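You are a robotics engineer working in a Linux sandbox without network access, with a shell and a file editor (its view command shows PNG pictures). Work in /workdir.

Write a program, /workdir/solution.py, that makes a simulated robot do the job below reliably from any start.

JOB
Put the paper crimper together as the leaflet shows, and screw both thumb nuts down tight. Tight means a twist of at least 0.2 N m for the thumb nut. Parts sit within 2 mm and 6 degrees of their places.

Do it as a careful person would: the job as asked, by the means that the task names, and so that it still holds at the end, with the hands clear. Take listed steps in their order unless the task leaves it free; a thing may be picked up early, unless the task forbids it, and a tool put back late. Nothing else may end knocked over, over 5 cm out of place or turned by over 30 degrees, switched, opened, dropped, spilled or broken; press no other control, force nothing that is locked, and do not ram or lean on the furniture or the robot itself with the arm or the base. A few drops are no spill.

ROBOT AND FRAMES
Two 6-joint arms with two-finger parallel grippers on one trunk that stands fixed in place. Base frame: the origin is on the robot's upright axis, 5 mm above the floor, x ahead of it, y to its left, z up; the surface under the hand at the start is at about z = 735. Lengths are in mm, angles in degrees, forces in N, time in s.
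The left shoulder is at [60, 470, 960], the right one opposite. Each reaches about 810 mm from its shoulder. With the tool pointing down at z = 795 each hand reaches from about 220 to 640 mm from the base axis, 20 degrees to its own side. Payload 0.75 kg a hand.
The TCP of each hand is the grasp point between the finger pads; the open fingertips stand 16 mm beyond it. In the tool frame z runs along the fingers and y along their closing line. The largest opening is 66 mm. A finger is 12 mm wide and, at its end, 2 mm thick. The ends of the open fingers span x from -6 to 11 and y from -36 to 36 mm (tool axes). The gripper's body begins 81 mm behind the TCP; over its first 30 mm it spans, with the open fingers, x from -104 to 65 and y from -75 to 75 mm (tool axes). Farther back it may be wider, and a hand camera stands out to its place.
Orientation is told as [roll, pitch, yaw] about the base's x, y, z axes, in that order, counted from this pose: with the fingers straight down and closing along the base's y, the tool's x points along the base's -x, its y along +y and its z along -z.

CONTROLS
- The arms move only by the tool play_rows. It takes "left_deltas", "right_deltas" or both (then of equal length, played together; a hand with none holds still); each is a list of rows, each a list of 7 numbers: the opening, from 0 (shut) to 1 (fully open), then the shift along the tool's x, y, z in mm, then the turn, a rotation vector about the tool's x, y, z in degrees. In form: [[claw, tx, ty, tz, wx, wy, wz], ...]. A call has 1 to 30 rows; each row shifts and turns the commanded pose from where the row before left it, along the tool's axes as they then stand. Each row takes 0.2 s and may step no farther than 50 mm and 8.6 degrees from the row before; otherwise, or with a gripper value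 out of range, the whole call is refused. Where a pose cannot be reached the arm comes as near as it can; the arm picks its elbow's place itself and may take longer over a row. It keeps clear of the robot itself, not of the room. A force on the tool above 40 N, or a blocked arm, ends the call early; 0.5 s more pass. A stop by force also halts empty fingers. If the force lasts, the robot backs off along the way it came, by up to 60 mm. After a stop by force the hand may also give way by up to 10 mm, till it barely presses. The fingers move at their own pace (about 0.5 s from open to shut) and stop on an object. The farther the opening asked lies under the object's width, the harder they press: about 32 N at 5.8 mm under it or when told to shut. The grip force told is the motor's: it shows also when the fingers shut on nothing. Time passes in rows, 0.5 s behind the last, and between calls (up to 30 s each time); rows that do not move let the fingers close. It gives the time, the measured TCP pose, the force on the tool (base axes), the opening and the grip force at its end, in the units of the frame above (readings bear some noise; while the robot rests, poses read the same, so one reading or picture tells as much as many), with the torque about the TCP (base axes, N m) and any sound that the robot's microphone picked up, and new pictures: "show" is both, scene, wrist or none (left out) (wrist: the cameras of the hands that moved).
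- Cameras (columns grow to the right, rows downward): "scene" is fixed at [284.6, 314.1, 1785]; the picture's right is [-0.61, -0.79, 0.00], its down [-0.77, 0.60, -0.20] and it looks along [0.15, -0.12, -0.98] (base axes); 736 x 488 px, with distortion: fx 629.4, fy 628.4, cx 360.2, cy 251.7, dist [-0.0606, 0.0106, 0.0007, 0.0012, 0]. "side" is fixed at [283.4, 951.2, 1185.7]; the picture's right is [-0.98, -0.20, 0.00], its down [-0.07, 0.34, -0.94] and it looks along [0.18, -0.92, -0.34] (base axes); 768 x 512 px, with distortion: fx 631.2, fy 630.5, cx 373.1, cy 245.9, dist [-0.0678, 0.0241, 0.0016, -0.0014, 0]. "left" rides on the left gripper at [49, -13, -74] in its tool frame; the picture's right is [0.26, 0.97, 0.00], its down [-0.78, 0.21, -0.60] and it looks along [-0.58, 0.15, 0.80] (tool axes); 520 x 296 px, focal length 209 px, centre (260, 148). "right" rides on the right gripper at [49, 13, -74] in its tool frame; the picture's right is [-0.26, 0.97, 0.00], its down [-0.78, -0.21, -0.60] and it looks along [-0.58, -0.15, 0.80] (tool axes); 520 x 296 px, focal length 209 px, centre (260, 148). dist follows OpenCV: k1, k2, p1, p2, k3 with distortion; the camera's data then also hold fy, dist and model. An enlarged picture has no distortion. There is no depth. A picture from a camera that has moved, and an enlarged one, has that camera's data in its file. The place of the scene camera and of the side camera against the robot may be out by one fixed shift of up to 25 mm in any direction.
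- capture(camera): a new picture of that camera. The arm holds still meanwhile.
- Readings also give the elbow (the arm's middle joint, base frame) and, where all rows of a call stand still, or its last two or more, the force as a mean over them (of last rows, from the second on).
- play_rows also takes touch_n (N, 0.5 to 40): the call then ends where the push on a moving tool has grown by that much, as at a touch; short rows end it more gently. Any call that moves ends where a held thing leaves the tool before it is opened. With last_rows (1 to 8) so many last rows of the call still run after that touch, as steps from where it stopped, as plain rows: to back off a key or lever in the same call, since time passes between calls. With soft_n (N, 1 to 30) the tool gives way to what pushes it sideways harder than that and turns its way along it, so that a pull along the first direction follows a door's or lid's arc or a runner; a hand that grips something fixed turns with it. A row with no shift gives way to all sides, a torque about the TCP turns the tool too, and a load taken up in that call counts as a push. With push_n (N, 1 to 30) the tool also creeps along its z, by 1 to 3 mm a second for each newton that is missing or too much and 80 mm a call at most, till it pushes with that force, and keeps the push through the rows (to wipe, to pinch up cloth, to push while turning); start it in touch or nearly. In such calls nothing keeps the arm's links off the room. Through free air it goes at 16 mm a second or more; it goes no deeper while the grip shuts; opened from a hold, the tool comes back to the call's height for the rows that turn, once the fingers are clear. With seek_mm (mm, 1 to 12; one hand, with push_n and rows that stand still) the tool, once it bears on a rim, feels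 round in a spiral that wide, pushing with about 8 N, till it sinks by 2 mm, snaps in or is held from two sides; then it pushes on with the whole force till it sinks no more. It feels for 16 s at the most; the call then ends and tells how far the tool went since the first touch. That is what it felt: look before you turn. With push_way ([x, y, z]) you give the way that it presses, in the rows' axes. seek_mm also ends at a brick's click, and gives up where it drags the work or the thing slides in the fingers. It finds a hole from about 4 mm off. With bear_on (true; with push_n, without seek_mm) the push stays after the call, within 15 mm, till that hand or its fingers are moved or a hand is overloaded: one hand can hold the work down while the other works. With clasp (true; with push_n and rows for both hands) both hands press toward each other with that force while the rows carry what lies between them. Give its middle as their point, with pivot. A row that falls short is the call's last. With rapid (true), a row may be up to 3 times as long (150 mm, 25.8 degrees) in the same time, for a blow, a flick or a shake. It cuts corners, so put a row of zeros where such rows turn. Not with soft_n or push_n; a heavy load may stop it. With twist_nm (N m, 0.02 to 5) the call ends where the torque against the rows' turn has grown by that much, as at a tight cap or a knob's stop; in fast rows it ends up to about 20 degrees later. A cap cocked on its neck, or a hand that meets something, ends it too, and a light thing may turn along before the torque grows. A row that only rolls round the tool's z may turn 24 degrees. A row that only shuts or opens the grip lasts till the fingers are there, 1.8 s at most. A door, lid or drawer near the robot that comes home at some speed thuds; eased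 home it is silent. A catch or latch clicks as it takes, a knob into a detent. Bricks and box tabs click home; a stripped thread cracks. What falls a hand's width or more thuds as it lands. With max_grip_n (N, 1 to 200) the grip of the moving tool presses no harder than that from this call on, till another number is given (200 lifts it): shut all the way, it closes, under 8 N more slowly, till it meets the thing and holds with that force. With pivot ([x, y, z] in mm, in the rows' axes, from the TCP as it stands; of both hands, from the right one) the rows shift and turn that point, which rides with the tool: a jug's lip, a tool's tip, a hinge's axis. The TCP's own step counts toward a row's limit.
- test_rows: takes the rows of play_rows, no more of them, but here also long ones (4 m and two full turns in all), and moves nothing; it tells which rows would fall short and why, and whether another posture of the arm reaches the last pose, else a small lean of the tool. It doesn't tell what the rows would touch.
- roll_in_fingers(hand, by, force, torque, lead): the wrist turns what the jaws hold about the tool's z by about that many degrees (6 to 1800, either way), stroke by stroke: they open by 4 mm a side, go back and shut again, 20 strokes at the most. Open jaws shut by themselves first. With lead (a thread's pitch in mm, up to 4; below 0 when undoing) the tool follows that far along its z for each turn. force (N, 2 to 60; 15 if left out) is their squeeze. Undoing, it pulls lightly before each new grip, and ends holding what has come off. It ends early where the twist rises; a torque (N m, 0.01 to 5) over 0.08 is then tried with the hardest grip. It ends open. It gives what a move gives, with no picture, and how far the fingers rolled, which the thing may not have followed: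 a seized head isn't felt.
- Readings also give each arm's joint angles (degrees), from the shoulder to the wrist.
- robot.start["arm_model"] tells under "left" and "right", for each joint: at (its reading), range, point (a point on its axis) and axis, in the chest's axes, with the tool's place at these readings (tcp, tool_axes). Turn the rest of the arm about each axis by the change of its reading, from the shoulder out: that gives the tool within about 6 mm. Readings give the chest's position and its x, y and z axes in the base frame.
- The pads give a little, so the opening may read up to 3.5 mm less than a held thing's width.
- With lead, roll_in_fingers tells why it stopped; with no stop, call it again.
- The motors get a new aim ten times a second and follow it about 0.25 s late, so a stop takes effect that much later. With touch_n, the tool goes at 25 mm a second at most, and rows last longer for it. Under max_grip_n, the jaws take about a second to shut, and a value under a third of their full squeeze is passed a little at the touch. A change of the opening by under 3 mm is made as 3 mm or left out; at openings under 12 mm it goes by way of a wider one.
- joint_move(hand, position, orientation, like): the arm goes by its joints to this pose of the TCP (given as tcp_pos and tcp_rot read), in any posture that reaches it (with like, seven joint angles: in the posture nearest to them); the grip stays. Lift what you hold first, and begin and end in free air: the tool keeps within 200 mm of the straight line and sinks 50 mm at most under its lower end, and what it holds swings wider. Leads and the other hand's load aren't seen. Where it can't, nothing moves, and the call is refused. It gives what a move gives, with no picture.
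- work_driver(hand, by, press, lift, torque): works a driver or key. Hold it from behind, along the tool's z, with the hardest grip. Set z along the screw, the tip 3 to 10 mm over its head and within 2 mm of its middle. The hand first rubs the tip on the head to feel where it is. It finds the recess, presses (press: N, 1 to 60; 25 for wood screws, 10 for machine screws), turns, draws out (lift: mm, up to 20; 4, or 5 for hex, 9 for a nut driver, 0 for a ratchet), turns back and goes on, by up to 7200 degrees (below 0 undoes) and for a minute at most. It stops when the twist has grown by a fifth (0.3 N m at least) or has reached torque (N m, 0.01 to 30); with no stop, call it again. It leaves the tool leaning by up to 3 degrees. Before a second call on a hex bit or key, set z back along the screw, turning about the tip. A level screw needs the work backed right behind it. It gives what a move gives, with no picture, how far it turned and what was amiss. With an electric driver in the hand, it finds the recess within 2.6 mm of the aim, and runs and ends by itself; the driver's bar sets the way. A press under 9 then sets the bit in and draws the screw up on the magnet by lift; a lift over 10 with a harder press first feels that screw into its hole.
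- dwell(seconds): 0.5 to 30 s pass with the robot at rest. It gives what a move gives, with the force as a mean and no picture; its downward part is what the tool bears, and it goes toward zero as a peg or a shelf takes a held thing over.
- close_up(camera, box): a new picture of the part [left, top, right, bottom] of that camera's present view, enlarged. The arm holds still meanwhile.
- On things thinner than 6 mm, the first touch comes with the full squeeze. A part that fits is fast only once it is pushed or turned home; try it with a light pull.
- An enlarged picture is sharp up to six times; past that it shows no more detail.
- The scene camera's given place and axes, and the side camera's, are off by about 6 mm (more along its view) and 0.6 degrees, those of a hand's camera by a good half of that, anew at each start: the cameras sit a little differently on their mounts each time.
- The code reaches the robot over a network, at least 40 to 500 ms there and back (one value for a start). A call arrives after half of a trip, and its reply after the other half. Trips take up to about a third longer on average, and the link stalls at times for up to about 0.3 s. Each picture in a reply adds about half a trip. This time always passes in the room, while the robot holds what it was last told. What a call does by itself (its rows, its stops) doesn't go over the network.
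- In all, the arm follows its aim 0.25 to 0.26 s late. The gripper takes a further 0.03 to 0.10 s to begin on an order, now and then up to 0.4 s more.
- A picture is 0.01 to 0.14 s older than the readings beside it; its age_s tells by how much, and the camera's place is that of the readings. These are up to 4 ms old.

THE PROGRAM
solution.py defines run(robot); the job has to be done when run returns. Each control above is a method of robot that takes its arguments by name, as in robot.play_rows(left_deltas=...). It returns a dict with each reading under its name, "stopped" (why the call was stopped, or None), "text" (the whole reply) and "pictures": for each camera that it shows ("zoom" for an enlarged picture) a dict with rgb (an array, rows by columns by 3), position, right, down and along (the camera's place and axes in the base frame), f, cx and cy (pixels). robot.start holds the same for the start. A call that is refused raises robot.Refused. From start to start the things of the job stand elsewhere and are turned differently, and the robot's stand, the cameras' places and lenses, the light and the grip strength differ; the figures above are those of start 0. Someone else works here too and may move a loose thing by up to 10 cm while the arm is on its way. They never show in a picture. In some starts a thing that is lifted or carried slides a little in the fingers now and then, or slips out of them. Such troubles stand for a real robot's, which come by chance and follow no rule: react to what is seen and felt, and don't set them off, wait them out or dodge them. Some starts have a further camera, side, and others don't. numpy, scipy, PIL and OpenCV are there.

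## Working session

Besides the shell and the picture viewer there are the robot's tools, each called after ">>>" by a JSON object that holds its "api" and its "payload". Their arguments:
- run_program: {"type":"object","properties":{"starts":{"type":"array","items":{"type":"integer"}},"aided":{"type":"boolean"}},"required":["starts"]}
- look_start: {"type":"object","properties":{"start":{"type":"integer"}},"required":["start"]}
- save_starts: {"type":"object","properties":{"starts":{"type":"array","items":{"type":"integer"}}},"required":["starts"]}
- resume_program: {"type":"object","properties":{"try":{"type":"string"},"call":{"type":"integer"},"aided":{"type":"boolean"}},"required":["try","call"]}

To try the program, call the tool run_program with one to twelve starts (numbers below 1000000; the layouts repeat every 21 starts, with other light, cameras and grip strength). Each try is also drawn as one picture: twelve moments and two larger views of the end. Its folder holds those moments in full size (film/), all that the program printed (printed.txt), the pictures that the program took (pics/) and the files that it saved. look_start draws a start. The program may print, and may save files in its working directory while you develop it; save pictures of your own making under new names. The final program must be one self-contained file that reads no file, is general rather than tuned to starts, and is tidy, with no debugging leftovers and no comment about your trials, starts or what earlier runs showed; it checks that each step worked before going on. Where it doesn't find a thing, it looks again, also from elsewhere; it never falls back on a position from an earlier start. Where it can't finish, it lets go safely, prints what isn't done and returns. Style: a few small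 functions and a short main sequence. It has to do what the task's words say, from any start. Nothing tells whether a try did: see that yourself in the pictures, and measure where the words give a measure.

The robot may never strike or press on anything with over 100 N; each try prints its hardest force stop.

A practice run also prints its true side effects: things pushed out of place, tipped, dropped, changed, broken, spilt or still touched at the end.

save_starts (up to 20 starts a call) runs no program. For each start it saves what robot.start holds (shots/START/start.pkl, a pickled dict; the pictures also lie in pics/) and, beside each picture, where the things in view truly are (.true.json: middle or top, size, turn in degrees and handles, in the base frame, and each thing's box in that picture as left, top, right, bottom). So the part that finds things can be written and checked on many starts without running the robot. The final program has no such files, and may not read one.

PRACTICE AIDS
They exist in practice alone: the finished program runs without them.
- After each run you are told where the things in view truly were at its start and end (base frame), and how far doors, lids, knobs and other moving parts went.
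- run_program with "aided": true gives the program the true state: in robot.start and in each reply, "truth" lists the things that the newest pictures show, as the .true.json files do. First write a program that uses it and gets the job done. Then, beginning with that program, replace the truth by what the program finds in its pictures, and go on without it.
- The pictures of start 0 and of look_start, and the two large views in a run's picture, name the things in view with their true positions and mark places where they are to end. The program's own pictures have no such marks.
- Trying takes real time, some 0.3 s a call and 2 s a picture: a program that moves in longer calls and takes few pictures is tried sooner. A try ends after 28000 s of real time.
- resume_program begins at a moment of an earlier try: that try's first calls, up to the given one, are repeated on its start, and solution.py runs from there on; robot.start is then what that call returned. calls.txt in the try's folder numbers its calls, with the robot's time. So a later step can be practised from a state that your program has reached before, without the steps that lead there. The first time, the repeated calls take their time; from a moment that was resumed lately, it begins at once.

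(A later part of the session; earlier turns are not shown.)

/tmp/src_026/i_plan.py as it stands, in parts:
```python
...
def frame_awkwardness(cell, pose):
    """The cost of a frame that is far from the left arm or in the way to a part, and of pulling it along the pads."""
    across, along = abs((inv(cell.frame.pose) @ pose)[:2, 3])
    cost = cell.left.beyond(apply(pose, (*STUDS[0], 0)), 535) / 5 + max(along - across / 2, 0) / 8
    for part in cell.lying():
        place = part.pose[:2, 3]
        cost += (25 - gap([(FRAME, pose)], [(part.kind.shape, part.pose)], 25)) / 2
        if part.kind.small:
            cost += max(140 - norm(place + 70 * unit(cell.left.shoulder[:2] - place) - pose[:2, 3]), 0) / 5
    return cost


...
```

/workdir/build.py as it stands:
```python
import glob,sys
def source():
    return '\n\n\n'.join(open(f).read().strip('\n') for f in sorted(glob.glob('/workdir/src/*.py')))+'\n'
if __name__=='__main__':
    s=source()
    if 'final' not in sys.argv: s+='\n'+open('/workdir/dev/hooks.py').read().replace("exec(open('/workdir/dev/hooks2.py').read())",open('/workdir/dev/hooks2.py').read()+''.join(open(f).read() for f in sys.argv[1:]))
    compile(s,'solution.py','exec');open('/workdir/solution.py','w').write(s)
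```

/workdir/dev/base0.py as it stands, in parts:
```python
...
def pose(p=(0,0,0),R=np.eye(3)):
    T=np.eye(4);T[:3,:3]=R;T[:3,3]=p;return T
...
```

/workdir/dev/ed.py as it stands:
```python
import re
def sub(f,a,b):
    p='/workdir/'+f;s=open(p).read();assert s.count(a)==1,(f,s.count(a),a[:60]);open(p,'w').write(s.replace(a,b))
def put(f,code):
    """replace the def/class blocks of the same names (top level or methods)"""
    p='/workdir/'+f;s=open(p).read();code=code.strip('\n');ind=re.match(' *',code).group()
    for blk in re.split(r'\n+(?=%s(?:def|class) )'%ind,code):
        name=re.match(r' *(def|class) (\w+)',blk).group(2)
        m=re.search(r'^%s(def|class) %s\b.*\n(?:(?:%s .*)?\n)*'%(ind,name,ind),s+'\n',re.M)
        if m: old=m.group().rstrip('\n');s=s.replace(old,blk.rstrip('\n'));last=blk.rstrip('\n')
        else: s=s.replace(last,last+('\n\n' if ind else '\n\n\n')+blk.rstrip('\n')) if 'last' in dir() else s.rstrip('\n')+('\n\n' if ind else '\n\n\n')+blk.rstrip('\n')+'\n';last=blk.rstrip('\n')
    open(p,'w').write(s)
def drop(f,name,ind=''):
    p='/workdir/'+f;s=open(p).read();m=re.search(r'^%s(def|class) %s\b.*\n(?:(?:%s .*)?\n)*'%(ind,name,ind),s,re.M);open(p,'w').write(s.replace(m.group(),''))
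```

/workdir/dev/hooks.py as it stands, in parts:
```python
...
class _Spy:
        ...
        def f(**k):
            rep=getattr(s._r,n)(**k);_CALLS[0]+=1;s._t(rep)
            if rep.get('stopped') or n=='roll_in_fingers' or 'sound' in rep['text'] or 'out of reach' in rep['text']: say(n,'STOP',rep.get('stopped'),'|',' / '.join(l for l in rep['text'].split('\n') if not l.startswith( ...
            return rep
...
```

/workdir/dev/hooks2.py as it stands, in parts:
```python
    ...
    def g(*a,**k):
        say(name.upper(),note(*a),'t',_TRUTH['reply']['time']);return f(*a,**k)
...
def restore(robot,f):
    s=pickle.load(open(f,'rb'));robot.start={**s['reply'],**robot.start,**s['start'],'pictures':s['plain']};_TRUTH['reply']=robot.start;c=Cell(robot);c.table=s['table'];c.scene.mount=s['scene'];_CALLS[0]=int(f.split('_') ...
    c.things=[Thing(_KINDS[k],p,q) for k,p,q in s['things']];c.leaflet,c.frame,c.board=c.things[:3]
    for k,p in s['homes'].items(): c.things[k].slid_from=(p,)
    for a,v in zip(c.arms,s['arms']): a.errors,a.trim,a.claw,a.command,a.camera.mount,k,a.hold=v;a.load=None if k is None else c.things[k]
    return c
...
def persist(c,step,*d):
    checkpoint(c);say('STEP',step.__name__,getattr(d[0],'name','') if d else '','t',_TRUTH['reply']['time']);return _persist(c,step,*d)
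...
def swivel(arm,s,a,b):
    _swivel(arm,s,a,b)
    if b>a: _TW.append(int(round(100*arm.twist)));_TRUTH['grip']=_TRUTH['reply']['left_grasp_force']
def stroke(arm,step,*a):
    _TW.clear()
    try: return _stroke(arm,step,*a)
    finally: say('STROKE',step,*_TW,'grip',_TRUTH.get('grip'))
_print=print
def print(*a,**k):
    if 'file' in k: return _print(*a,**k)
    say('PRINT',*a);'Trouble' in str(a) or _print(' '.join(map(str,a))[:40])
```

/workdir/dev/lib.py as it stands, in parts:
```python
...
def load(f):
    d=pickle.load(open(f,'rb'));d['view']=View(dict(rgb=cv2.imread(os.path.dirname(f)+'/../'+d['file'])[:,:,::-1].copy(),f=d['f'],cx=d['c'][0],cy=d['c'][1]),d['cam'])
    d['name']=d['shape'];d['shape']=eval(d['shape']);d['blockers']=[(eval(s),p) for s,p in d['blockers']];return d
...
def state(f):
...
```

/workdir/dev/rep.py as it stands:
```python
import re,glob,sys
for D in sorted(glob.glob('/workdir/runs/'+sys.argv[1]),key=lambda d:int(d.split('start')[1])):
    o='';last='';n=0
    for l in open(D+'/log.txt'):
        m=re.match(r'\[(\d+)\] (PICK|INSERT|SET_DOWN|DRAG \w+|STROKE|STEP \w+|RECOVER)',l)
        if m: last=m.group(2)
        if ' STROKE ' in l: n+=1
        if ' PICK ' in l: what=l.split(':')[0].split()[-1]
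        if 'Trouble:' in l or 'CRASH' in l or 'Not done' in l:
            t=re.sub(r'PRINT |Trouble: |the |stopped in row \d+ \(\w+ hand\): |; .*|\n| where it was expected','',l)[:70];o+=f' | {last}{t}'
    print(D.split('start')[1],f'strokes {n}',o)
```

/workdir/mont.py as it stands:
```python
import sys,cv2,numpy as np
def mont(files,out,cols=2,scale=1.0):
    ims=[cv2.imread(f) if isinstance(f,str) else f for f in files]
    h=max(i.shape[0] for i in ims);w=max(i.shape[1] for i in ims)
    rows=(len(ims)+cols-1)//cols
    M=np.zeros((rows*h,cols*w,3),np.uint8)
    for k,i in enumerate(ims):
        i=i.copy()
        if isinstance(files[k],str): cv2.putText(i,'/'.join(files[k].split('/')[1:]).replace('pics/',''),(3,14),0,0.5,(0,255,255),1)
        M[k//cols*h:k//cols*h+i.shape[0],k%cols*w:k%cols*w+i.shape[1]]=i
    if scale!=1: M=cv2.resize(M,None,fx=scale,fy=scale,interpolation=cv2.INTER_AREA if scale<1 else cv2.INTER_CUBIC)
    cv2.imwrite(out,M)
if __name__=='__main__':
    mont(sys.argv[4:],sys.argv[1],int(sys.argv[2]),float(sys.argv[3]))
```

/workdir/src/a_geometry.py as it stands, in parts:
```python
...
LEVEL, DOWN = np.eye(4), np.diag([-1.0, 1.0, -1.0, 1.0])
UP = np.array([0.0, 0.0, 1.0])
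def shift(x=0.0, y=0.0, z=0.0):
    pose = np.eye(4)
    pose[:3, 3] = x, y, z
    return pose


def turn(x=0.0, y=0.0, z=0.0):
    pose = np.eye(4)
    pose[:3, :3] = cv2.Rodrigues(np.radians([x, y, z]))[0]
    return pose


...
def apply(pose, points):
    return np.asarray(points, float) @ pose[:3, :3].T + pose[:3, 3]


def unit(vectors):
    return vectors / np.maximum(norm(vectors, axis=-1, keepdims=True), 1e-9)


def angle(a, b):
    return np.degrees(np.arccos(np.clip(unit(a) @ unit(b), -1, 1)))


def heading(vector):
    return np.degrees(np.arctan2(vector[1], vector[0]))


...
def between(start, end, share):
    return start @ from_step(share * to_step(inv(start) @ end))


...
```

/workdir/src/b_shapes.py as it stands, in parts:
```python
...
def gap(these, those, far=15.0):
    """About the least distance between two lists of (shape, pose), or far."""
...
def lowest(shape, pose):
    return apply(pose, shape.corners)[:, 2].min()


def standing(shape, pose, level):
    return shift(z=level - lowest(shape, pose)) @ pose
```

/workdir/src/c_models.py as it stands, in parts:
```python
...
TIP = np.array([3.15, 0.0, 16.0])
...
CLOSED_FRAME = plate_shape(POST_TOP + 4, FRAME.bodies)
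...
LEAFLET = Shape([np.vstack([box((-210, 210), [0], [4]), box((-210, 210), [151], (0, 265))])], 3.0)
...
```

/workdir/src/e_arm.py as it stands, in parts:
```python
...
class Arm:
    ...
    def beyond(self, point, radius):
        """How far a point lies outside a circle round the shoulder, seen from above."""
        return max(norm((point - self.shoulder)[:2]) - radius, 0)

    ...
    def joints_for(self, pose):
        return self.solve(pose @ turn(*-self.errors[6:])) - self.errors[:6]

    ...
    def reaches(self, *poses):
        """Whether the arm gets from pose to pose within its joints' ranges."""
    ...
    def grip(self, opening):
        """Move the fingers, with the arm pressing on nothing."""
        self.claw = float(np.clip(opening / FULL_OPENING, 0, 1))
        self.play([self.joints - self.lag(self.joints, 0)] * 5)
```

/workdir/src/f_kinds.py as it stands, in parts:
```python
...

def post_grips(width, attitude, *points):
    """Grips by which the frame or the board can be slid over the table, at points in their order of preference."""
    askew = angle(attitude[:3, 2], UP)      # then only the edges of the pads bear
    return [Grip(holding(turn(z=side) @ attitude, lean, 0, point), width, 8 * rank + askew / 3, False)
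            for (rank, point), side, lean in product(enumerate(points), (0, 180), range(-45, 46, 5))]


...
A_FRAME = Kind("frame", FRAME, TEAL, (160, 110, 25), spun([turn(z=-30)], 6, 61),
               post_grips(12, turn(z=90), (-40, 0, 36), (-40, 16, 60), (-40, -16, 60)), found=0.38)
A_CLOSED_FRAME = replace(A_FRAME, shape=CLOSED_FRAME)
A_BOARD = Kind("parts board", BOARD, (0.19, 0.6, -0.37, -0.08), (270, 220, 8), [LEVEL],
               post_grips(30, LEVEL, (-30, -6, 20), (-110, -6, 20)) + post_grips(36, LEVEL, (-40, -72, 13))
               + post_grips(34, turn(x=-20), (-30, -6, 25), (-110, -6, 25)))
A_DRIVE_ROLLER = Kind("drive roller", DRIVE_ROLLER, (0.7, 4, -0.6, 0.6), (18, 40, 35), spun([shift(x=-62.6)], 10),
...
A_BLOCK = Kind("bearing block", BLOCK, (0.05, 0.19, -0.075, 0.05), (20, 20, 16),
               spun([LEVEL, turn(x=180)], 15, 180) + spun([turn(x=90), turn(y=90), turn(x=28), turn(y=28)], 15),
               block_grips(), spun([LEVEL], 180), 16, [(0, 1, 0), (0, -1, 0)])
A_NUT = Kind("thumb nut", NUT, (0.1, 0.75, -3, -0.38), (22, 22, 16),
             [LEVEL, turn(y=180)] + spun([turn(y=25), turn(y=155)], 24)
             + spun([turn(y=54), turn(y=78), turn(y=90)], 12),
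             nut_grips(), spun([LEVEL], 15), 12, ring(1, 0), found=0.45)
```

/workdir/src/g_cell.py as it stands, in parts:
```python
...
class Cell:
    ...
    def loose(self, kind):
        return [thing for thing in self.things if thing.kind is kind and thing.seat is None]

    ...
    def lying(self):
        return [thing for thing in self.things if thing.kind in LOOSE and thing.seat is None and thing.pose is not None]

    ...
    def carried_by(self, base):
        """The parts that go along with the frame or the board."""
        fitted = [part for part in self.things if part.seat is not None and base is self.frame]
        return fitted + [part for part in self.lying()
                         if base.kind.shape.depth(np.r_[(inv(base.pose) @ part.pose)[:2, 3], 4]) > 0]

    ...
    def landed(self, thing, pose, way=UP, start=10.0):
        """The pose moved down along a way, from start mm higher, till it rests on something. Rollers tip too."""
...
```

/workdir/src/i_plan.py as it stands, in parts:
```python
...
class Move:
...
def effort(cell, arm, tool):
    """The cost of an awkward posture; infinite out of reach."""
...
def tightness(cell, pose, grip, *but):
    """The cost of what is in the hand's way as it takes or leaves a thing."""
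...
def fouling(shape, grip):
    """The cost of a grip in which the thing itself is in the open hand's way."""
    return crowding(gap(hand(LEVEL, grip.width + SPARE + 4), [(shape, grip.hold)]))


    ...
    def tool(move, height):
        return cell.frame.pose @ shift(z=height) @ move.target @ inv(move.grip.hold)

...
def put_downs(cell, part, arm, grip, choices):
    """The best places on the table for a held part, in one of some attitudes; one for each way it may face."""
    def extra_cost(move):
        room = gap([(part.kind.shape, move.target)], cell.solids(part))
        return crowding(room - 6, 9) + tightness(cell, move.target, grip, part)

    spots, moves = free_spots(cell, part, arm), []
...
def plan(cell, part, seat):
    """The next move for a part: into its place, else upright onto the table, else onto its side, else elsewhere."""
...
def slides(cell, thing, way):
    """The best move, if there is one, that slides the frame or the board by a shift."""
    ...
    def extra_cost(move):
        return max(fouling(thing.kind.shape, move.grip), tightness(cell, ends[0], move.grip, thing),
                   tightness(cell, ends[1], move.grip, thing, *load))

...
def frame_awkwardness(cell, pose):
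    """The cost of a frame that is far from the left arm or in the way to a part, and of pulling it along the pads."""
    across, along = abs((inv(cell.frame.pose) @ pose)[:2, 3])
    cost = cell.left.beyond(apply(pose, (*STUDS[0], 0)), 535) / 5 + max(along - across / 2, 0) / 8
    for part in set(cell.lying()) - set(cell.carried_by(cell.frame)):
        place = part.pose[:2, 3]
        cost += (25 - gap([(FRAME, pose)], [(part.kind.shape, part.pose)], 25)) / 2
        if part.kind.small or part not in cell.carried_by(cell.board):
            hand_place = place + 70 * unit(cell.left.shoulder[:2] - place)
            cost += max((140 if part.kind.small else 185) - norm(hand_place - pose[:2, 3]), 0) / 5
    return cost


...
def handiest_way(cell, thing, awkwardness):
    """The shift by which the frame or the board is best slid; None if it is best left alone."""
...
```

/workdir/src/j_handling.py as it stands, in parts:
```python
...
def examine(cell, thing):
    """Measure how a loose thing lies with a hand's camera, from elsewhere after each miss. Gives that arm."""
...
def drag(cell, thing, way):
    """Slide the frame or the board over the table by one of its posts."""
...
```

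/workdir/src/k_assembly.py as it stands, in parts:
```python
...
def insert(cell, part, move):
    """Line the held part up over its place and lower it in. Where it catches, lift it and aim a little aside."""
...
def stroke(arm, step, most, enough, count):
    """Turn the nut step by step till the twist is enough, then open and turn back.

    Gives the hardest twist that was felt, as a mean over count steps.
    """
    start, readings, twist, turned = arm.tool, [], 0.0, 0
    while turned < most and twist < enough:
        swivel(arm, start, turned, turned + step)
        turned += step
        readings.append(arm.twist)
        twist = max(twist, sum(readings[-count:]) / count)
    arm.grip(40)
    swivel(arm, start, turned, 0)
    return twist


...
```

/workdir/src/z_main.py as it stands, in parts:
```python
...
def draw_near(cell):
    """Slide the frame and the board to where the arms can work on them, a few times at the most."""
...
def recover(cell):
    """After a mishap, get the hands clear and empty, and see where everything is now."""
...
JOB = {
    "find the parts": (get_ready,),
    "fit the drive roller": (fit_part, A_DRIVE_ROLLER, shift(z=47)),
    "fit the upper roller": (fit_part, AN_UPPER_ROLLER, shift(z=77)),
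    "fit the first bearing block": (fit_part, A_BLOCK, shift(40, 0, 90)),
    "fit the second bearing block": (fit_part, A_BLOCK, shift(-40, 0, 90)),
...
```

```bash
cd /workdir && python - <<'E'
import sys;sys.path.insert(0,'dev')
from ed import *
sub('src/f_kinds.py','''               post_grips(12, turn(z=90), (-40, 0, 36), (-40, 16, 60), (-40, -16, 60)), found=0.38)''',
'''               post_grips(12, turn(z=90), (-40, 0, 36), (-40, 16, 60), (-40, -16, 60), (-40, 21, 29), (-40, -21, 29)),
               found=0.38)''')
E
cd dev; cat > mc4.py <<'E'
# a small part falls near the half-built frame: can the planner get it back?
import os;os.environ['OPENBLAS_NUM_THREADS']='1'
from lib import *
import lib,re
from multiprocessing import Pool
cv2.setNumThreads(1)
def drag_(c,th,way):
    m=slides(c,th,way)[0];c.log+=f'{th.kind.name[0]}{way[:2,3].round().astype(int)}{m.arm.name[0]}{m.grip.width} ';load=c.carried_by(th);p0=th.pose;d=unit(way[:3,3])
    for x in load:
        if x.seat is None: x.pose=way@x.pose
    for s in np.linspace(0,1,30):
        th.pose=between(LEVEL,way,s)@p0
        for x in c.lying():
            if x not in load:
                while gap([(th.kind.shape,th.pose)],[(x.kind.shape,x.pose)])<-2: x.pose=shift(*2*d)@x.pose
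lib.drag=drag_;lib.survey=lambda c:None;lib.travel=lambda *a:None;lib.sight=lambda c,a,th,g,*k,**kw:g[0]
D=sorted(glob.glob('/workdir/runs/05[78]_start*'))
def make(seed):
    r=np.random.default_rng(seed);d=D[seed%len(D)];k=r.integers(4);kind=[A_BLOCK,A_BLOCK,A_NUT,A_NUT][k]
    seat=[shift(40,0,90),shift(-40,0,90),shift(40,19,114),shift(-40,-19,114)][k]
    S=sorted(int(f.split('_')[-1][:-4]) for f in glob.glob(d+'/state_*'));c=state(f'{d[14:]}/state_{S[[3,4,6,7][k]]}');c.log=''
    part=c.loose(kind)[0];part.pose=None
    while 1:
        p=standing(kind.shape,c.frame.pose@seat@shift(*r.normal(0,55,2))@turn(z=r.uniform(0,360))@([LEVEL,turn(x=180),turn(x=90),turn(y=90)] if k<2 else [LEVEL,turn(y=180),turn(y=180),turn(y=54)])[r.integers(4)],c.table)
        p=c.landed(part,p,UP,130);h=lowest(kind.shape,p)-c.table;q=apply(inv(c.frame.pose),p[:3,3])
        if h<9.5 or h<19.5 and abs(q[0])<76 and abs(q[1])<52:
            if gap([(kind.shape,p)],[(LEAFLET,c.leaflet.pose)])>0: break
    part.pose=p
    return c,part,seat,f"{seed} {d[-4:]} {kind.name[-5:]} {q.round()} up {p[2,:3].round(1)} F{c.frame.pose[:2,3].round()} {heading(c.frame.pose[:,0]):.0f}"
def job(seed):
    c,part,seat,info=make(seed);t=time.time();bad=True
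    for again in range(4):
        try:
            n=len(c.log);draw_near(c)
            if again and n==len(c.log): break
            for _ in range(7):
                examine(c,part);m=plan(c,part,seat);c.log+=f'{m.arm.name[0].upper()}{m.cost:.0f} '
                if m.final: bad=False;break
                part.pose=c.landed(part,m.target)
            break
        except Trouble as e: c.log+='! '
    print('BAD' if bad else 'ok',info,c.log,f'{time.time()-t:.0f}s',flush=True)
if __name__=='__main__': Pool(2).map(job,eval(sys.argv[1]),1)
E
timeout 570 python mc4.py 'range(60)' > /tmp/m4.txt 2>&1; cut -c1-150 /tmp/m4.txt | sort | head -50
```

```text
BAD 40 t387 b nut [28. 43. 25.] up [ 0. -0. -1.] F[532. 256.] -94 !  8s
BAD 42 t414 block [-17.  41.  27.] up [-1.  0.  0.] F[527. 256.] -107 !  7s
ok 0 1045 b nut [-70.   2.  29.] up [-0.8  0.   0.6] F[445. 164.] -88 L28 L0  3s
ok 1 rt20 block [-10. -40.  25.] up [ 0. -0.  1.] F[490. 225.] -61 L20 L0  12s
ok 10 t379 b nut [-14. -44.  29.] up [-0.8  0.   0.6] F[492. 218.] -79 L11  0s
ok 11 t380 block [115.  67.  11.] up [0. 0. 1.] F[543. 295.] -115 f[ 0 45]l12 L3  2s
ok 12 t381 b nut [98. 61. 10.] up [ 0. -0. -1.] F[493. 315.] -77 f[-23  87]l12 L35 R19 L2  19s
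ok 13 t382 b nut [-210.   34.   12.] up [-0.8 -0.   0.6] F[487. 196.] -89 L9 L0  2s
ok 14 t383 block [-13. -87.   9.] up [-1. -0. -0.] F[456. 250.] -67 L3 L22 R17 L1  24s
ok 15 t384 b nut [  3. -97.   8.] up [-0. -0. -1.] F[473. 227.] -99 L33 R19 L2  14s
ok 16 t385 b nut [75. 76.  8.] up [ 0.  0. -1.] F[522. 295.] -81 f[-19  72]l12 L35 R19 L2  65s
ok 17 t386 b nut [ 91. -92.   7.] up [-0.  0. -1.] F[487. 223.] -57 f[-12  43]l12 L34 R24 L0  17s
ok 18 t387 b nut [-103.   16.    8.] up [-0.  0. -1.] F[534. 256.] -94 f[-21 -21]l12 L34 R19 L0  18s
ok 19 t398 b nut [95. 42.  8.] up [ 0. -0. -1.] F[489. 225.] -60 f[-74  74]l12 L34 R19 L0  19s
ok 2 t373 b nut [-69. -43.  25.] up [-0.  0. -1.] F[450. 166.] -88 L47 R29 L0  10s
ok 20 t414 b nut [-18. -46.  25.] up [-0. -0. -1.] F[527. 256.] -107 L50 R29 L0  7s
ok 21 t419 block [ 43. -98.  10.] up [-1. -0. -0.] F[489. 226.] -61 f[ 0 45]l12 L22 R20 L0  14s
ok 22 1045 b nut [-107.  -90.    9.] up [-0.  0. -1.] F[445. 164.] -88 L31 R20 L0  12s
ok 23 rt20 block [  61. -117.    5.] up [ 0. -0.  1.] F[491. 221.] -61 L1  0s
ok 24 t373 block [-110.   53.    8.] up [ 0. -0.  1.] F[448. 166.] -88 L1  0s
ok 25 t374 b nut [41. 71.  8.] up [-0. -0. -1.] F[516. 252.] -79 f[-31 116]l12 L33 R19 L0  54s
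ok 26 t375 b nut [-206.   45.   11.] up [-0.  0. -1.] F[514. 271.] -80 L31 R20 L0  17s
ok 27 t376 block [88. -9. 10.] up [-1. -0.  0.] F[485. 325.] -101 f[ 0 60]l12 L32 R18 L1  7s
ok 28 t377 b nut [55. 70.  9.] up [-0.  0. -1.] F[488. 222.] -61 f[-95  95]l12 L34 R19 L0  19s
ok 29 t378 b nut [ -87. -111.   11.] up [-0.8 -0.   0.6] F[548. 312.] -93 L9  0s
ok 3 t374 b nut [-180.    5.    8.] up [0. 0. 1.] F[516. 253.] -79 L0  0s
ok 30 t393 block [ 24. 130.   9.] up [-1.  0. -0.] F[529. 258.] -108 f[  0 105]l12 L26 L18 L0  12s
ok 31 rt41 b nut [104. -32.   9.] up [0. 0. 1.] F[485. 220.] -62 f[ 0 75]l12 L3  4s
ok 32 t379 b nut [ -76. -119.    8.] up [-0. -0. -1.] F[492. 218.] -79 L33 R24 L0  14s
ok 33 t380 b nut [-71.  13.  25.] up [ 0.  0. -1.] F[542. 295.] -115 L49 R30 L0  9s
ok 34 t381 block [-29. 142.  10.] up [0. 0. 1.] F[493. 314.] -77 f[-75 130]l12 L3  12s
ok 35 t382 block [82. 64.  8.] up [ 0.  0. -1.] F[486. 195.] -89 f[  0 105]l12 L23 R20 L0  13s
ok 36 t383 block [-52.  48.  27.] up [-1.  0. -0.] F[456. 250.] -67 L7 L23 L32 L1  24s
ok 37 t384 block [ 15. -72.  10.] up [0. 1. 0.] F[474. 227.] -98 L5 L20 L0  22s
ok 38 t385 block [65. 84. 10.] up [-0.  1. -0.] F[521. 295.] -81 f[-52  91]l12 L3 L19 L0  13s
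ok 39 t386 b nut [-105.   -0.   12.] up [-0.8 -0.   0.6] F[488. 223.] -57 L20 L0  2s
ok 4 t375 b nut [ 30. 111.  14.] up [-0.8 -0.   0.6] F[513. 270.] -80 f[-27 101]l12 L28 L0  58s
ok 41 t398 b nut [-33.  80.  12.] up [-0.8  0.   0.6] F[489. 225.] -60 f[-148  148]l12 L9  3s
ok 43 t419 b nut [-70.  73.   9.] up [-0.  0. -1.] F[488. 226.] -60 f[-15 -26]l12 L34 R19 L1  17s
ok 44 1045 b nut [ 42. 114.  13.] up [-0.8  0.   0.6] F[445. 163.] -88 f[-52  91]l12 L14 L0  7s
ok 45 rt20 b nut [-75. -12.  25.] up [-0.  0. -1.] F[491. 224.] -61 L48 R24 L0  10s
ok 46 t373 b nut [107.   4.  12.] up [-0.8  0.   0.6] F[447. 166.] -88 f[ 0 90]l12 L7 L0  5s
ok 47 t374 block [  46. -104.   10.] up [-0.  1.  0.] F[516. 252.] -79 L19 L1  1s
ok 48 t375 block [114.  11.   9.] up [-0. -0. -1.] F[514. 271.] -80 f[ 0 75]l12 L3 L18 R20 L0  29s
ok 49 t376 block [116.  14.   8.] up [ 0. -0. -1.] F[485. 325.] -101 f[ 0 45]l12 L26 L24 L0  11s
ok 5 t376 b nut [102.  26.   8.] up [-0.  0.  1.] F[485. 324.] -101 L4 L0  33s
ok 50 t377 b nut [-51. -49.  29.] up [-0.8 -0.   0.6] F[488. 224.] -61 L8 R17 L2  12s
ok 51 t378 block [-74.   5.  27.] up [-1.  0. -0.] F[548. 312.] -93 L22 L19 L0  10s
ok 52 t393 b nut [-103.   13.    8.] up [0. 0. 1.] F[529. 258.] -108 L3 L0  23s
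ok 53 rt41 b nut [-103.   10.   10.] up [0. 0. 1.] F[485. 221.] -63 f[-15 -26]l12 L0  3s
```

```bash
cd /workdir && python - <<'E'
import sys;sys.path.insert(0,'dev')
from ed import *
sub('src/i_plan.py','''    for part in set(cell.lying()) - set(cell.carried_by(cell.frame)):
        place = part.pose[:2, 3]
''','''    for part in cell.lying():
        if part in cell.carried_by(cell.frame):     # the hand may have to lean back over the rollers for it
            cost += cell.left.beyond((pose @ inv(cell.frame.pose) @ part.pose)[:3, 3], 490) / 5
            continue
        place = part.pose[:2, 3]
''')
sub('src/k_assembly.py','''    start, readings, twist, turned = arm.tool, [], 0.0, 0
    while turned < most and twist < enough:
        swivel(arm, start, turned, turned + step)
''','''    start, readings, twist, turned, sink = arm.tool, [], 0.0, 0, 1.0
    while turned < most and twist < enough:
        sink = min(sink + max((arm.tool - start)[2, 3], 0), 5)      # a hand that crept up would lift the nut off
        swivel(arm, shift(z=-sink) @ start, turned, turned + step)
''')
sub('dev/hooks2.py',"_TRUTH['grip']=","_Z.append(arm.tool[2,3]);_TRUTH['grip']=")
sub('dev/hooks2.py',"_TW=[];","_TW=[];_Z=[];")
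sub('dev/hooks2.py',"_TW.clear()","_TW.clear();_Z[:]=[arm.tool[2,3]]")
sub('dev/hooks2.py',"'grip',_TRUTH.get('grip'))","'grip',_TRUTH.get('grip'),'dz',np.array(_Z[1:])-_Z[0],'trim',arm.trim[1:3])")
E
cd dev; timeout 570 python mc4.py '[40,42]+list(range(60,110))' > /tmp/m4.txt 2>&1; grep -c ^ok /tmp/m4.txt;  grep "^ok 4[02] \|^BAD\|Err" /tmp/m4.txt | cut -c1-150
```

```text
50
ok 42 t414 block [-17.  41.  27.] up [-1.  0.  0.] F[527. 256.] -107 f[-39 145]l12 L10 L21 R20 L0  30s
BAD 40 t387 b nut [28. 43. 25.] up [ 0. -0. -1.] F[532. 256.] -94 f[  0 240]l12 !  40s
BAD 96 t393 b nut [-64.  72.   8.] up [-0. -0. -1.] F[529. 258.] -108 !  129s
```

```bash
cd /workdir/dev; timeout 570 python mc3.py 'range(21)' 2>&1 | sed 's/np.int64//g' | sort -k2 -n | grep "BAD\||.*f\[" | cut -c1-150; cd ..; cat > dev/x_r2.py <<'E'
def run(robot):
    n=os.getcwd().split('start')[-1];run_,call,step,end=_RES[n]
    cell=restore(robot,f'/workdir/runs/{run_}_start{n}/state_{call}.pkl')
    to_do=list(JOB)[step:end]
    while to_do and persist(cell,*JOB[to_do[0]]): to_do.pop(0)
    recover(cell);print('left',to_do)
_RES={'387':('058',392,6,7)}
E
python build.py dev/x_r2.py
```

```text
(no output)
```

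>>> {"api": "resume_program", "payload": {"try": "058_start387", "call": 392}}

```text
start 387: the program ran to its end; ended at 1166 s after 266 calls; force stops 0; side effects: none; picture: runs/061_start387/film.png
truly, at the start (base frame, mm): crimper frame middle [533.0, 260.0, 798.0], turned -94.0 degrees; drive roller middle [594.0, 80.0, 771.0], turned 95.0 degrees; upper roller middle [528.0, 83.0, 771.0], turned -86.0 degrees; bearing block middle [638.0, -45.0, 755.0], turned 63.0 degrees; bearing block middle [436.0, -107.0, 749.0], turned 36.0 degrees; top plate middle [461.0, 69.0, 763.0], turned -83.0 degrees; thumb nut middle [548.0, -167.0, 747.0], turned 178.0 degrees; thumb nut middle [384.0, 105.0, 747.0], turned -142.0 degrees; crimper parts board middle [542.0, 14.0, 759.0], turned -83.0 degrees; crimper leaflet middle [783.0, 290.0, 872.0], turned -84.0 degrees
truly, at the end (base frame, mm): crimper frame middle [531.0, 259.0, 798.0], turned -95.0 degrees; drive roller middle [530.0, 248.0, 786.0], turned 175.0 degrees; upper roller middle [531.0, 258.0, 815.0], turned 175.0 degrees; bearing block middle [527.0, 218.0, 828.0], turned -95.0 degrees; bearing block middle [535.0, 298.0, 828.0], turned -95.0 degrees; top plate middle [531.0, 259.0, 841.0], turned -95.0 degrees; thumb nut middle [548.0, -167.0, 747.0], turned 178.0 degrees; thumb nut middle [546.0, 217.0, 853.0], turned 152.0 degrees
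A thumb nut is down, with 0.38 N m at th
left []
```

```bash
cd /workdir; grep "STROKE" runs/061_start387/log.txt | cut -c1-220; grep -c grip_nut runs/061_start387/log.txt;  grep -m4 "grip_nut" runs/061_start387/log.txt
```

```text
[457] STROKE 20 1 0 6 4 10 7 4 8 10 4 6 5 3 4 5 5 grip 32.5 dz [-0.8 -0.1 -1.6 -1.9 -1.9 -2.  -1.8 -2.  -2.2 -2.3 -2.3 -2.5 -2.4 -2.5 -2.3 -2.6] trim [ 0.  -0.1]
[482] STROKE 20 9 9 4 4 0 4 4 6 7 8 12 5 4 6 6 5 grip 32.8 dz [-0.  -0.1 -0.1  0.1 -0.2 -0.2 -0.2 -0.3 -0.5 -0.4 -0.6 -0.7 -0.7 -0.6 -0.8 -0.7] trim [ 0.  -0.2]
[512] STROKE 20 6 5 6 5 10 7 11 6 5 5 9 0 1 6 2 3 grip 33.0 dz [-0.3 -0.5 -0.4 -0.4 -0.4 -0.6 -0.5 -0.4 -0.6 -0.5 -0.9 -0.9 -1.1 -1.  -1.  -1.2] trim [-0.4  0.7]
[535] STROKE 20 6 6 9 8 4 3 4 6 7 6 7 6 7 3 6 6 grip 32.0 dz [-0.3 -0.1 -0.1  0.  -0.3 -0.2 -0.3 -0.4 -0.7 -0.6 -0.7 -0.6 -0.6 -0.5 -0.7 -0.5] trim [-0.3  0.5]
[560] STROKE 20 8 5 3 7 8 3 4 2 7 8 6 -2 9 5 -1 5 grip 32.9 dz [-0.2 -0.2 -0.3 -0.3 -0.5 -0.4 -0.6 -0.4 -0.7 -0.9 -0.8 -0.9 -1.  -1.  -1.  -1.1] trim [-0.2  0. ]
[583] STROKE 20 4 5 6 5 6 4 3 5 1 5 7 5 11 2 5 5 grip 33.2 dz [-0.1  0.1 -0.1 -0.1 -0.2 -0.3 -0.3 -0.5 -0.6 -0.5 -0.8 -0.7 -0.8 -0.9 -0.9 -1. ] trim [-0.1 -0.1]
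[611] STROKE 20 7 6 6 4 5 6 8 6 3 8 6 5 7 6 24 grip 33.3 dz [ 0.1 -0.3 -0.3 -0.3 -0.3 -0.4 -0.6 -0.5 -0.7 -0.8 -0.7 -0.9 -1.  -1.  -0.9] trim [-0.4  0.2]
[634] STROKE 3 30 30 24 22 19 13 28 34 42 41 grip 33.5 dz [-0.1 -0.  -0.1 -0.2 -0.2 -0.2 -0.3 -0.3 -0.2 -0.2] trim [-0.5  0.3]
[645] STROKE 3 40 38 38 grip 33.2 dz [-0.2 -0.1 -0.3] trim [-0.7  0.5]
30
[435]   grip_nut nut d16 0.87 moved [-0.3  0.   0.1 -0.1 -0.1  0.1] in frame [ 40.   19.3 120.9] yaw 89.2 tilt 0.1
[437]   grip_nut nut d17 0.86 moved [ 0.1  0.1  0.  -0.2 -0.2  0.4] in frame [ 39.9  19.5 120.9] yaw 89.6 tilt 0.2
[458]   grip_nut nut d18 0.86 moved [ 0.1 -0.3 -0.9  0.  -0.1  0.1] in frame [ 40.2  19.6 120.1] yaw 89.7 tilt 0.2
[460]   grip_nut nut d19 0.85 moved [ 0.   0.  -0.2 -0.1  0.   0.2] in frame [ 40.2  19.6 119.9] yaw 89.9 tilt 0.3
```

```bash
cd /workdir; sed -i "s/^_RES=.*/_RES={'387':('058',825,7,9)}/" dev/x_r2.py; python build.py dev/x_r2.py
```

```text
(no output)
```

>>> {"api": "resume_program", "payload": {"try": "058_start387", "call": 825}}

```text
start 387: the program ran to its end; ended at 2101 s after 371 calls; force stops 0; side effects: none; picture: runs/062_start387/film.png
truly, at the start (base frame, mm): crimper frame middle [533.0, 260.0, 798.0], turned -94.0 degrees; drive roller middle [594.0, 80.0, 771.0], turned 95.0 degrees; upper roller middle [528.0, 83.0, 771.0], turned -86.0 degrees; bearing block middle [638.0, -45.0, 755.0], turned 63.0 degrees; bearing block middle [436.0, -107.0, 749.0], turned 36.0 degrees; top plate middle [461.0, 69.0, 763.0], turned -83.0 degrees; thumb nut middle [548.0, -167.0, 747.0], turned 178.0 degrees; thumb nut middle [384.0, 105.0, 747.0], turned -142.0 degrees; crimper parts board middle [542.0, 14.0, 759.0], turned -83.0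 degrees; crimper leaflet middle [783.0, 290.0, 872.0], turned -84.0 degrees
truly, at the end (base frame, mm): crimper frame middle [523.0, 372.0, 798.0], turned -105.0 degrees; drive roller middle [521.0, 362.0, 786.0], turned 165.0 degrees; upper roller middle [523.0, 372.0, 815.0], turned 165.0 degrees; bearing block middle [533.0, 410.0, 828.0], turned -105.0 degrees; top plate middle [523.0, 372.0, 841.0], turned -105.0 degrees; thumb nut middle [531.0, 328.0, 853.0], turned 45.0 degrees; thumb nut middle [515.0, 416.0, 853.0], turned -61.0 degrees
A thumb nut is down, with 0.42 N m at th
left []
```

```bash
cd /workdir; python dev/rep.py '062*'; grep -n "DRAG\|PICK\|check_seat\|  frame:\|Trouble\|STROKE 3" runs/062_start387/log.txt | cut -c1-170; grep -n "sink\|490\|(-40, 21" src/*.py | cut -c1-160
```

```text
387 strokes 9  | PICK[846] thumb nut is not | DRAG frame[868] left arm stopped: out of reach | RECOVER[872] left arm stopped: out of reach
9:[842] PICK thumb nut: [453.   89.8 762.5] yaw -83.5 tilt 102.0 | left lean 19 w 26 cost 15 final False t 1454.7
11:[846] PRINT Trouble: the thumb nut is not where it was expected
15:[855]    frame: [529.1 256.6 737.4] yaw -97.0 tilt 0.0
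19:[858] DRAG frame [  0. 225.] t 1493.2
23:[868] PRINT Trouble: the left arm stopped: out of reach
26:[872] PRINT Trouble: the left arm stopped: out of reach
30:[882]    frame: [524.2 369.7 737.4] yaw -105.5 tilt 0.0
34:[885] PICK thumb nut: [599.  203.2 747.6] yaw 179.9 tilt 179.5 | left lean 40 w 26 cost 25 final False t 1545.4
40:[912] PICK thumb nut: [319.8  19.9 751.3] yaw 15.8 tilt 89.9 | right lean 40 w 26 cost 20 final False t 1617.2
46:[936] PICK thumb nut: [322.6  22.  746.1] yaw -60.1 tilt 0.6 | left lean 1 w 26 cost 0 final True t 1670.4
55:[971]   check_seat nut d50 0.85 moved [-0.6 -0.1  3.7  0.   0.3  0.1] in frame [-39.8 -19.5 120.7] yaw 105.1 tilt 0.3
91:[1170] STROKE 3 29 26 13 16 26 34 42 42 grip 32.9 dz [-0.1 -0.1 -0.1  0.   0.   0.  -0.   0. ] trim [-0.2  0.2]
93:[1183] STROKE 3 32 39 28 25 10 24 35 41 50 grip 33.1 dz [-0.3 -0.2 -0.4 -0.4 -0.3 -0.5 -0.5 -0.5 -0.4] trim [-0.2  0.2]
100:[1196]    frame: [524.2 369.8 737.4] yaw -105.7 tilt 0.0
src/f_kinds.py:89:               post_grips(12, turn(z=90), (-40, 0, 36), (-40, 16, 60), (-40, -16, 60), (-40, 21, 29), (-40, -21, 29)),
src/i_plan.py:184:            cost += cell.left.beyond((pose @ inv(cell.frame.pose) @ part.pose)[:3, 3], 490) / 5
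src/k_assembly.py:95:    start, readings, twist, turned, sink = arm.tool, [], 0.0, 0, 1.0
src/k_assembly.py:97:        sink = min(sink + max((arm.tool - start)[2, 3], 0), 5)      # a hand that crept up would lift the nut off
src/k_assembly.py:98:        swivel(arm, shift(z=-sink) @ start, turned, turned + step)
```

View /workdir/runs/062_start387/film.png

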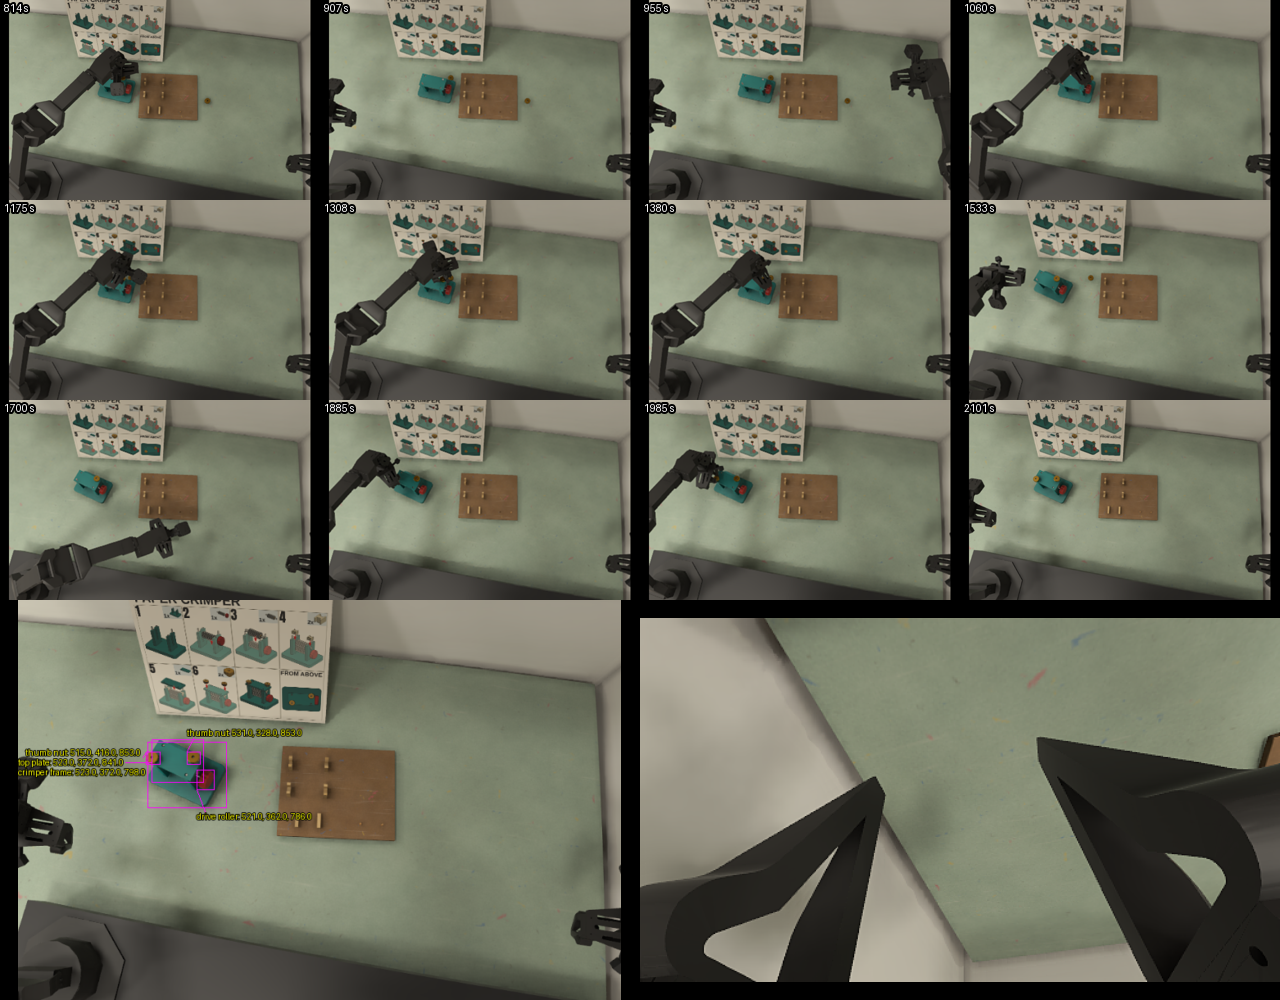

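```bash
cd /workdir; sed -n '22p;25p' runs/062_start387/log.txt | cut -c1-600; cd dev; cat > t387.py <<'E'
from lib import *
c=state('058_start387/state_825')
c.frame.pose=shift(529.2,256.6,737.4)@turn(z=-97)
n=c.loose(A_NUT)[0];n.pose=shift(597.9,203.8,746.2)@turn(y=180)
for y in range(45,240,30):
    w=shift(0,y);ms=slides(c,c.frame,w)
    print(y,round(frame_awkwardness(c,w@c.frame.pose),1),[(round(m.cost,1),(inv(m.grip.hold)@shift(*TIP))[:3,3].round(),c.left.joints_for(m.target@inv(m.grip.hold)).round()) for m in ms])
m=slides(c,c.frame,shift(0,225))[0]
for y in range(0,240,30): print(y,c.left.joints_for(shift(0,y)@c.frame.pose@inv(m.grip.hold)).round())
E
timeout 500 python t387.py
```

```text
[868] play_rows STOP None | left hand out of reach, approached as far as the arm can: row 23 (row 23: joint 6 at its end (1 is at the shoulder); short by 6.0 mm and 1.0 degrees) / left joints allow a turn about the tool's z of: [10.0, -360.0]
[872] play_rows STOP None | left hand out of reach, approached as far as the arm can: row 5 (row 5: joint 6 at its end (1 is at the shoulder); short by 10.0 mm and 1.0 degrees) / left joints allow a turn about the tool's z of: [0.0, -350.0]
45 18.3 []
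75 8.6 []
105 2.6 []
135 0.0 []
165 0.0 []
195 0.0 []
225 0.0 [(np.float64(40.9), array([-40., -21.,  29.]), array([  12.,   27.,  120.,  -64.,   11., -100.]))]
0 [-24.  30. 113.  47.  12. 119.]
30 [-20.  28. 116.  46.   9. 122.]
60 [-15.  27. 118.  42.   7. 130.]
90 [-10.  27. 120.  27.   5. 150.]
120 [  -5.   26.  121.  -16.    4. -163.]
150 [  -0.   26.  122.  -51.    5. -124.]
180 [   5.   26.  121.  -62.    7. -108.]
210 [  10.   26.  121.  -64.   10. -102.]
```

```bash
cd /workdir && python - <<'E'
import sys;sys.path.insert(0,'dev')
from ed import *
sub('src/f_kinds.py','(-40, 21, 29), (-40, -21, 29)','(-40, 24, 26), (-40, -24, 26)')
sub('src/i_plan.py','''    def extra_cost(move):
        return max(fouling(thing.kind.shape, move.grip), tightness''','''    def extra_cost(move):
        if not move.arm.reaches(*(between(*ends, share) @ inv(move.grip.hold) for share in np.linspace(0, 1, 6))):
            return np.inf
        return max(fouling(thing.kind.shape, move.grip), tightness''')
E
cd dev; sed -i '/^m=slides/,$d' t387.py; cat >> t387.py <<'E'
print([(round(angle(-(inv(g.hold))[:3,2],UP)),round(fouling(CLOSED_FRAME,g),1)) for g in A_FRAME.grips[-38:] if fouling(CLOSED_FRAME,g)<np.inf])
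t=time.time();print(handiest_way(c,c.frame,frame_awkwardness)[:2,3],time.time()-t)
E
timeout 200 python t387.py | sed 's/np.float64//g;s/array//g'; timeout 400 python mc4.py 'range(40)' > /tmp/m4.txt 2>&1; grep -c ^ok /tmp/m4.txt;  grep "^BAD\|Err" /tmp/m4.txt | cut -c1-150
```

```text
45 18.3 []
75 8.6 []
105 2.6 []
135 0.0 []
165 0.0 []
195 0.0 []
225 0.0 []
[(45, (1.0)), (40, (0.6)), (35, (0.3)), (30, (6.5)), (30, (2.3)), (35, (0.3)), (40, (0.6)), (45, (1.0))]
[-130.4   -34.94] 37.53913331031799
40
```

```bash
cd /workdir/dev; sed -i '/^for y in/,$d' t387.py; cat >> t387.py <<'E'
for g in A_FRAME.grips[-38:]:
    if fouling(CLOSED_FRAME,g)<np.inf:
        T=[shift(0,y)@c.frame.pose@inv(g.hold) for y in (0,50,105)]
        print(round(angle(-(inv(g.hold))[:3,2],UP)),[c.left.joints_for(t)[3:].round() for t in T],[round(effort(c,c.left,t),1) for t in T],tightness(c,c.frame.pose,g,c.frame))
E
timeout 200 python t387.py | sed 's/np.float64//g;s/array//g'; python - <<'E'
import pickle
s=pickle.load(open('/workdir/shots/1008/start.pkl','rb'));print(s['arm_model']['left']['range'])
E
```

```text
45 [([142.,  24.,  22.]), ([159.,  24.,  11.]), ([177.,  25.,   2.])] [inf, inf, inf] 0.0
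40 [([128.,  16.,  36.]), ([151.,  16.,  19.]), ([176.,  16.,   2.])] [inf, inf, inf] 0.0
35 [([96., 11., 68.]), ([127.,   8.,  44.]), ([174.,   7.,   5.])] [inf, inf, inf] 0.0
30 [([ 50.,  12., 115.]), ([ 50.,   7., 121.]), ([ 13.,   3., 166.])] [(5.8), inf, inf] 0.0
30 [([ 48.,  13., -62.]), ([ 47.,   8., -56.]), ([ 21.,   4., -23.])] [(4.9), inf, inf] 0.0
35 [([  90.,   12., -105.]), ([ 116.,    8., -125.]), ([ 165.,    7., -167.])] [inf, inf, inf] 0.0
40 [([ 123.,   16., -139.]), ([ 147.,   15., -156.]), ([ 173.,   15., -175.])] [inf, inf, inf] 0.0
45 [([ 138.,   23., -155.]), ([ 156.,   23., -166.]), ([ 175.,   24., -177.])] [inf, inf, inf] 0.0
[[-175.0, 175.0], [-104.0, 70.0], [0.0, 0.0], [2.0, 178.0], [-175.0, 175.0], [-105.0, 126.0], [-175.0, 175.0]]
```

```bash
cd /workdir && python - <<'E'
import sys;sys.path.insert(0,'dev')
from ed import *
sub('src/f_kinds.py','''               post_grips(12, turn(z=90), (-40, 0, 36), (-40, 16, 60), (-40, -16, 60), (-40, 24, 26), (-40, -24, 26)),
               found=0.38)''','''               post_grips(0, 12, turn(z=90), (-40, 0, 36), (-40, 16, 60), (-40, -16, 60))
               + post_grips(30, 56, LEVEL, (-40, 0, 60)), found=0.38)''')
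sub('src/f_kinds.py','''def post_grips(width, attitude, *points):''','''def post_grips(cost, width, attitude, *points):''')
sub('src/f_kinds.py','''    askew = angle(attitude[:3, 2], UP)      # then only the edges of the pads bear
''','')
sub('src/f_kinds.py','8 * rank + askew / 3','cost + 8 * rank')
sub('src/f_kinds.py','post_grips(30, LEVEL, (-30','post_grips(0, 30, LEVEL, (-30')
sub('src/f_kinds.py','post_grips(36, LEVEL','post_grips(0, 36, LEVEL')
sub('src/f_kinds.py','post_grips(34, turn','post_grips(7, 34, turn')
E
cd dev; sed -i '/^for g in/,$d' t387.py; cat >> t387.py <<'E'
t=time.time();w=handiest_way(c,c.frame,frame_awkwardness);m=slides(c,c.frame,w)[0];print(w[:2,3],m.cost,m.grip.width,angle(-(inv(m.grip.hold))[:3,2],UP),time.time()-t)
E
timeout 200 python t387.py; cd ..; cat > dev/x_sl.py <<'E'
def run(robot):
    cell=restore(robot,'/workdir/runs/058_start387/state_825.pkl');recover(cell)
    for w in ((0,120),(-70,0),(40,-60)):
        p=cell.frame.pose
        try: examine(cell,cell.frame);drag(cell,cell.frame,shift(*w))
        except Trouble as e: _print(e)
        recover(cell);_print(w,(cell.frame.pose-p)[:2,3],heading(cell.frame.pose[:,0]))
E
python build.py dev/x_sl.py
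```

```text
[  0. 120.] 30.49383838025654 56 0.0 0.627018928527832
```

>>> {"api": "resume_program", "payload": {"try": "058_start387", "call": 825}}

```text
start 387: the program ran to its end; ended at 1556 s after 84 calls; force stops 0; side effects: none; picture: runs/063_start387/film.png
truly, at the start (base frame, mm): crimper frame middle [533.0, 260.0, 798.0], turned -94.0 degrees; drive roller middle [594.0, 80.0, 771.0], turned 95.0 degrees; upper roller middle [528.0, 83.0, 771.0], turned -86.0 degrees; bearing block middle [638.0, -45.0, 755.0], turned 63.0 degrees; bearing block middle [436.0, -107.0, 749.0], turned 36.0 degrees; top plate middle [461.0, 69.0, 763.0], turned -83.0 degrees; thumb nut middle [548.0, -167.0, 747.0], turned 178.0 degrees; thumb nut middle [384.0, 105.0, 747.0], turned -142.0 degrees; crimper parts board middle [542.0, 14.0, 759.0], turned -83.0 degrees; crimper leaflet middle [783.0, 290.0, 872.0], turned -84.0 degrees
truly, at the end (base frame, mm): 
(0, 120) [-2.3 87.4] -96.6664244131367
(-70, 0) [-56.3   3.6] -92.97648826448948
(40, -60) [ 36.4 -38.5] -92.56168475436267
```

```bash
cd /workdir/dev; timeout 570 python mc3.py 'range(21)' 2>&1 | sed 's/np.int64//g' | sort -k2 -n > /tmp/m3.txt; grep -c ^ok /tmp/m3.txt; grep "BAD\||.*f\[\|56 " /tmp/m3.txt | cut -c1-150; grep -o "^ok [0-9]* \|[fp]\[[^]]*\][lr][0-9]*" /tmp/m3.txt | tr '\n' ' ' | tr -s ' '
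```

```text
21
ok 0 f[-16 58]l12 ok 1 f[-82 143]l12 p[ 0 75]r30 ok 2 ok 3 ok 4 p[-29 8]r30 ok 5 ok 6 ok 7 f[ 0 60]l12 ok 8 f[-64 64]l12 p[-29 8]r30 ok 9 p[-15 -26]l30 ok 10 ok 11 f[-16 58]l12 ok 12 f[-37 65]l12 ok 13 f[-35 130]l12 p[-42 -42]r30 ok 14 f[-31 116]l12 p[-45 0]r30 ok 15 f[ 0 90]l12 p[-19 72]l30 ok 16 f[-52 91]l12 p[-29 8]r30 ok 17 p[-26 15]l34 ok 18 f[-30 52]l12 ok 19 ok 20 f[-117 117]l12 p[-82 143]r34 
```

```bash
cd /workdir/dev; timeout 570 python mc4.py '[96]+list(range(30,110))' > /tmp/m4.txt 2>&1; grep -c ^ok /tmp/m4.txt;  grep "^BAD\|Err" /tmp/m4.txt | cut -c1-150; cd ..; python build.py
```

```text
81
```

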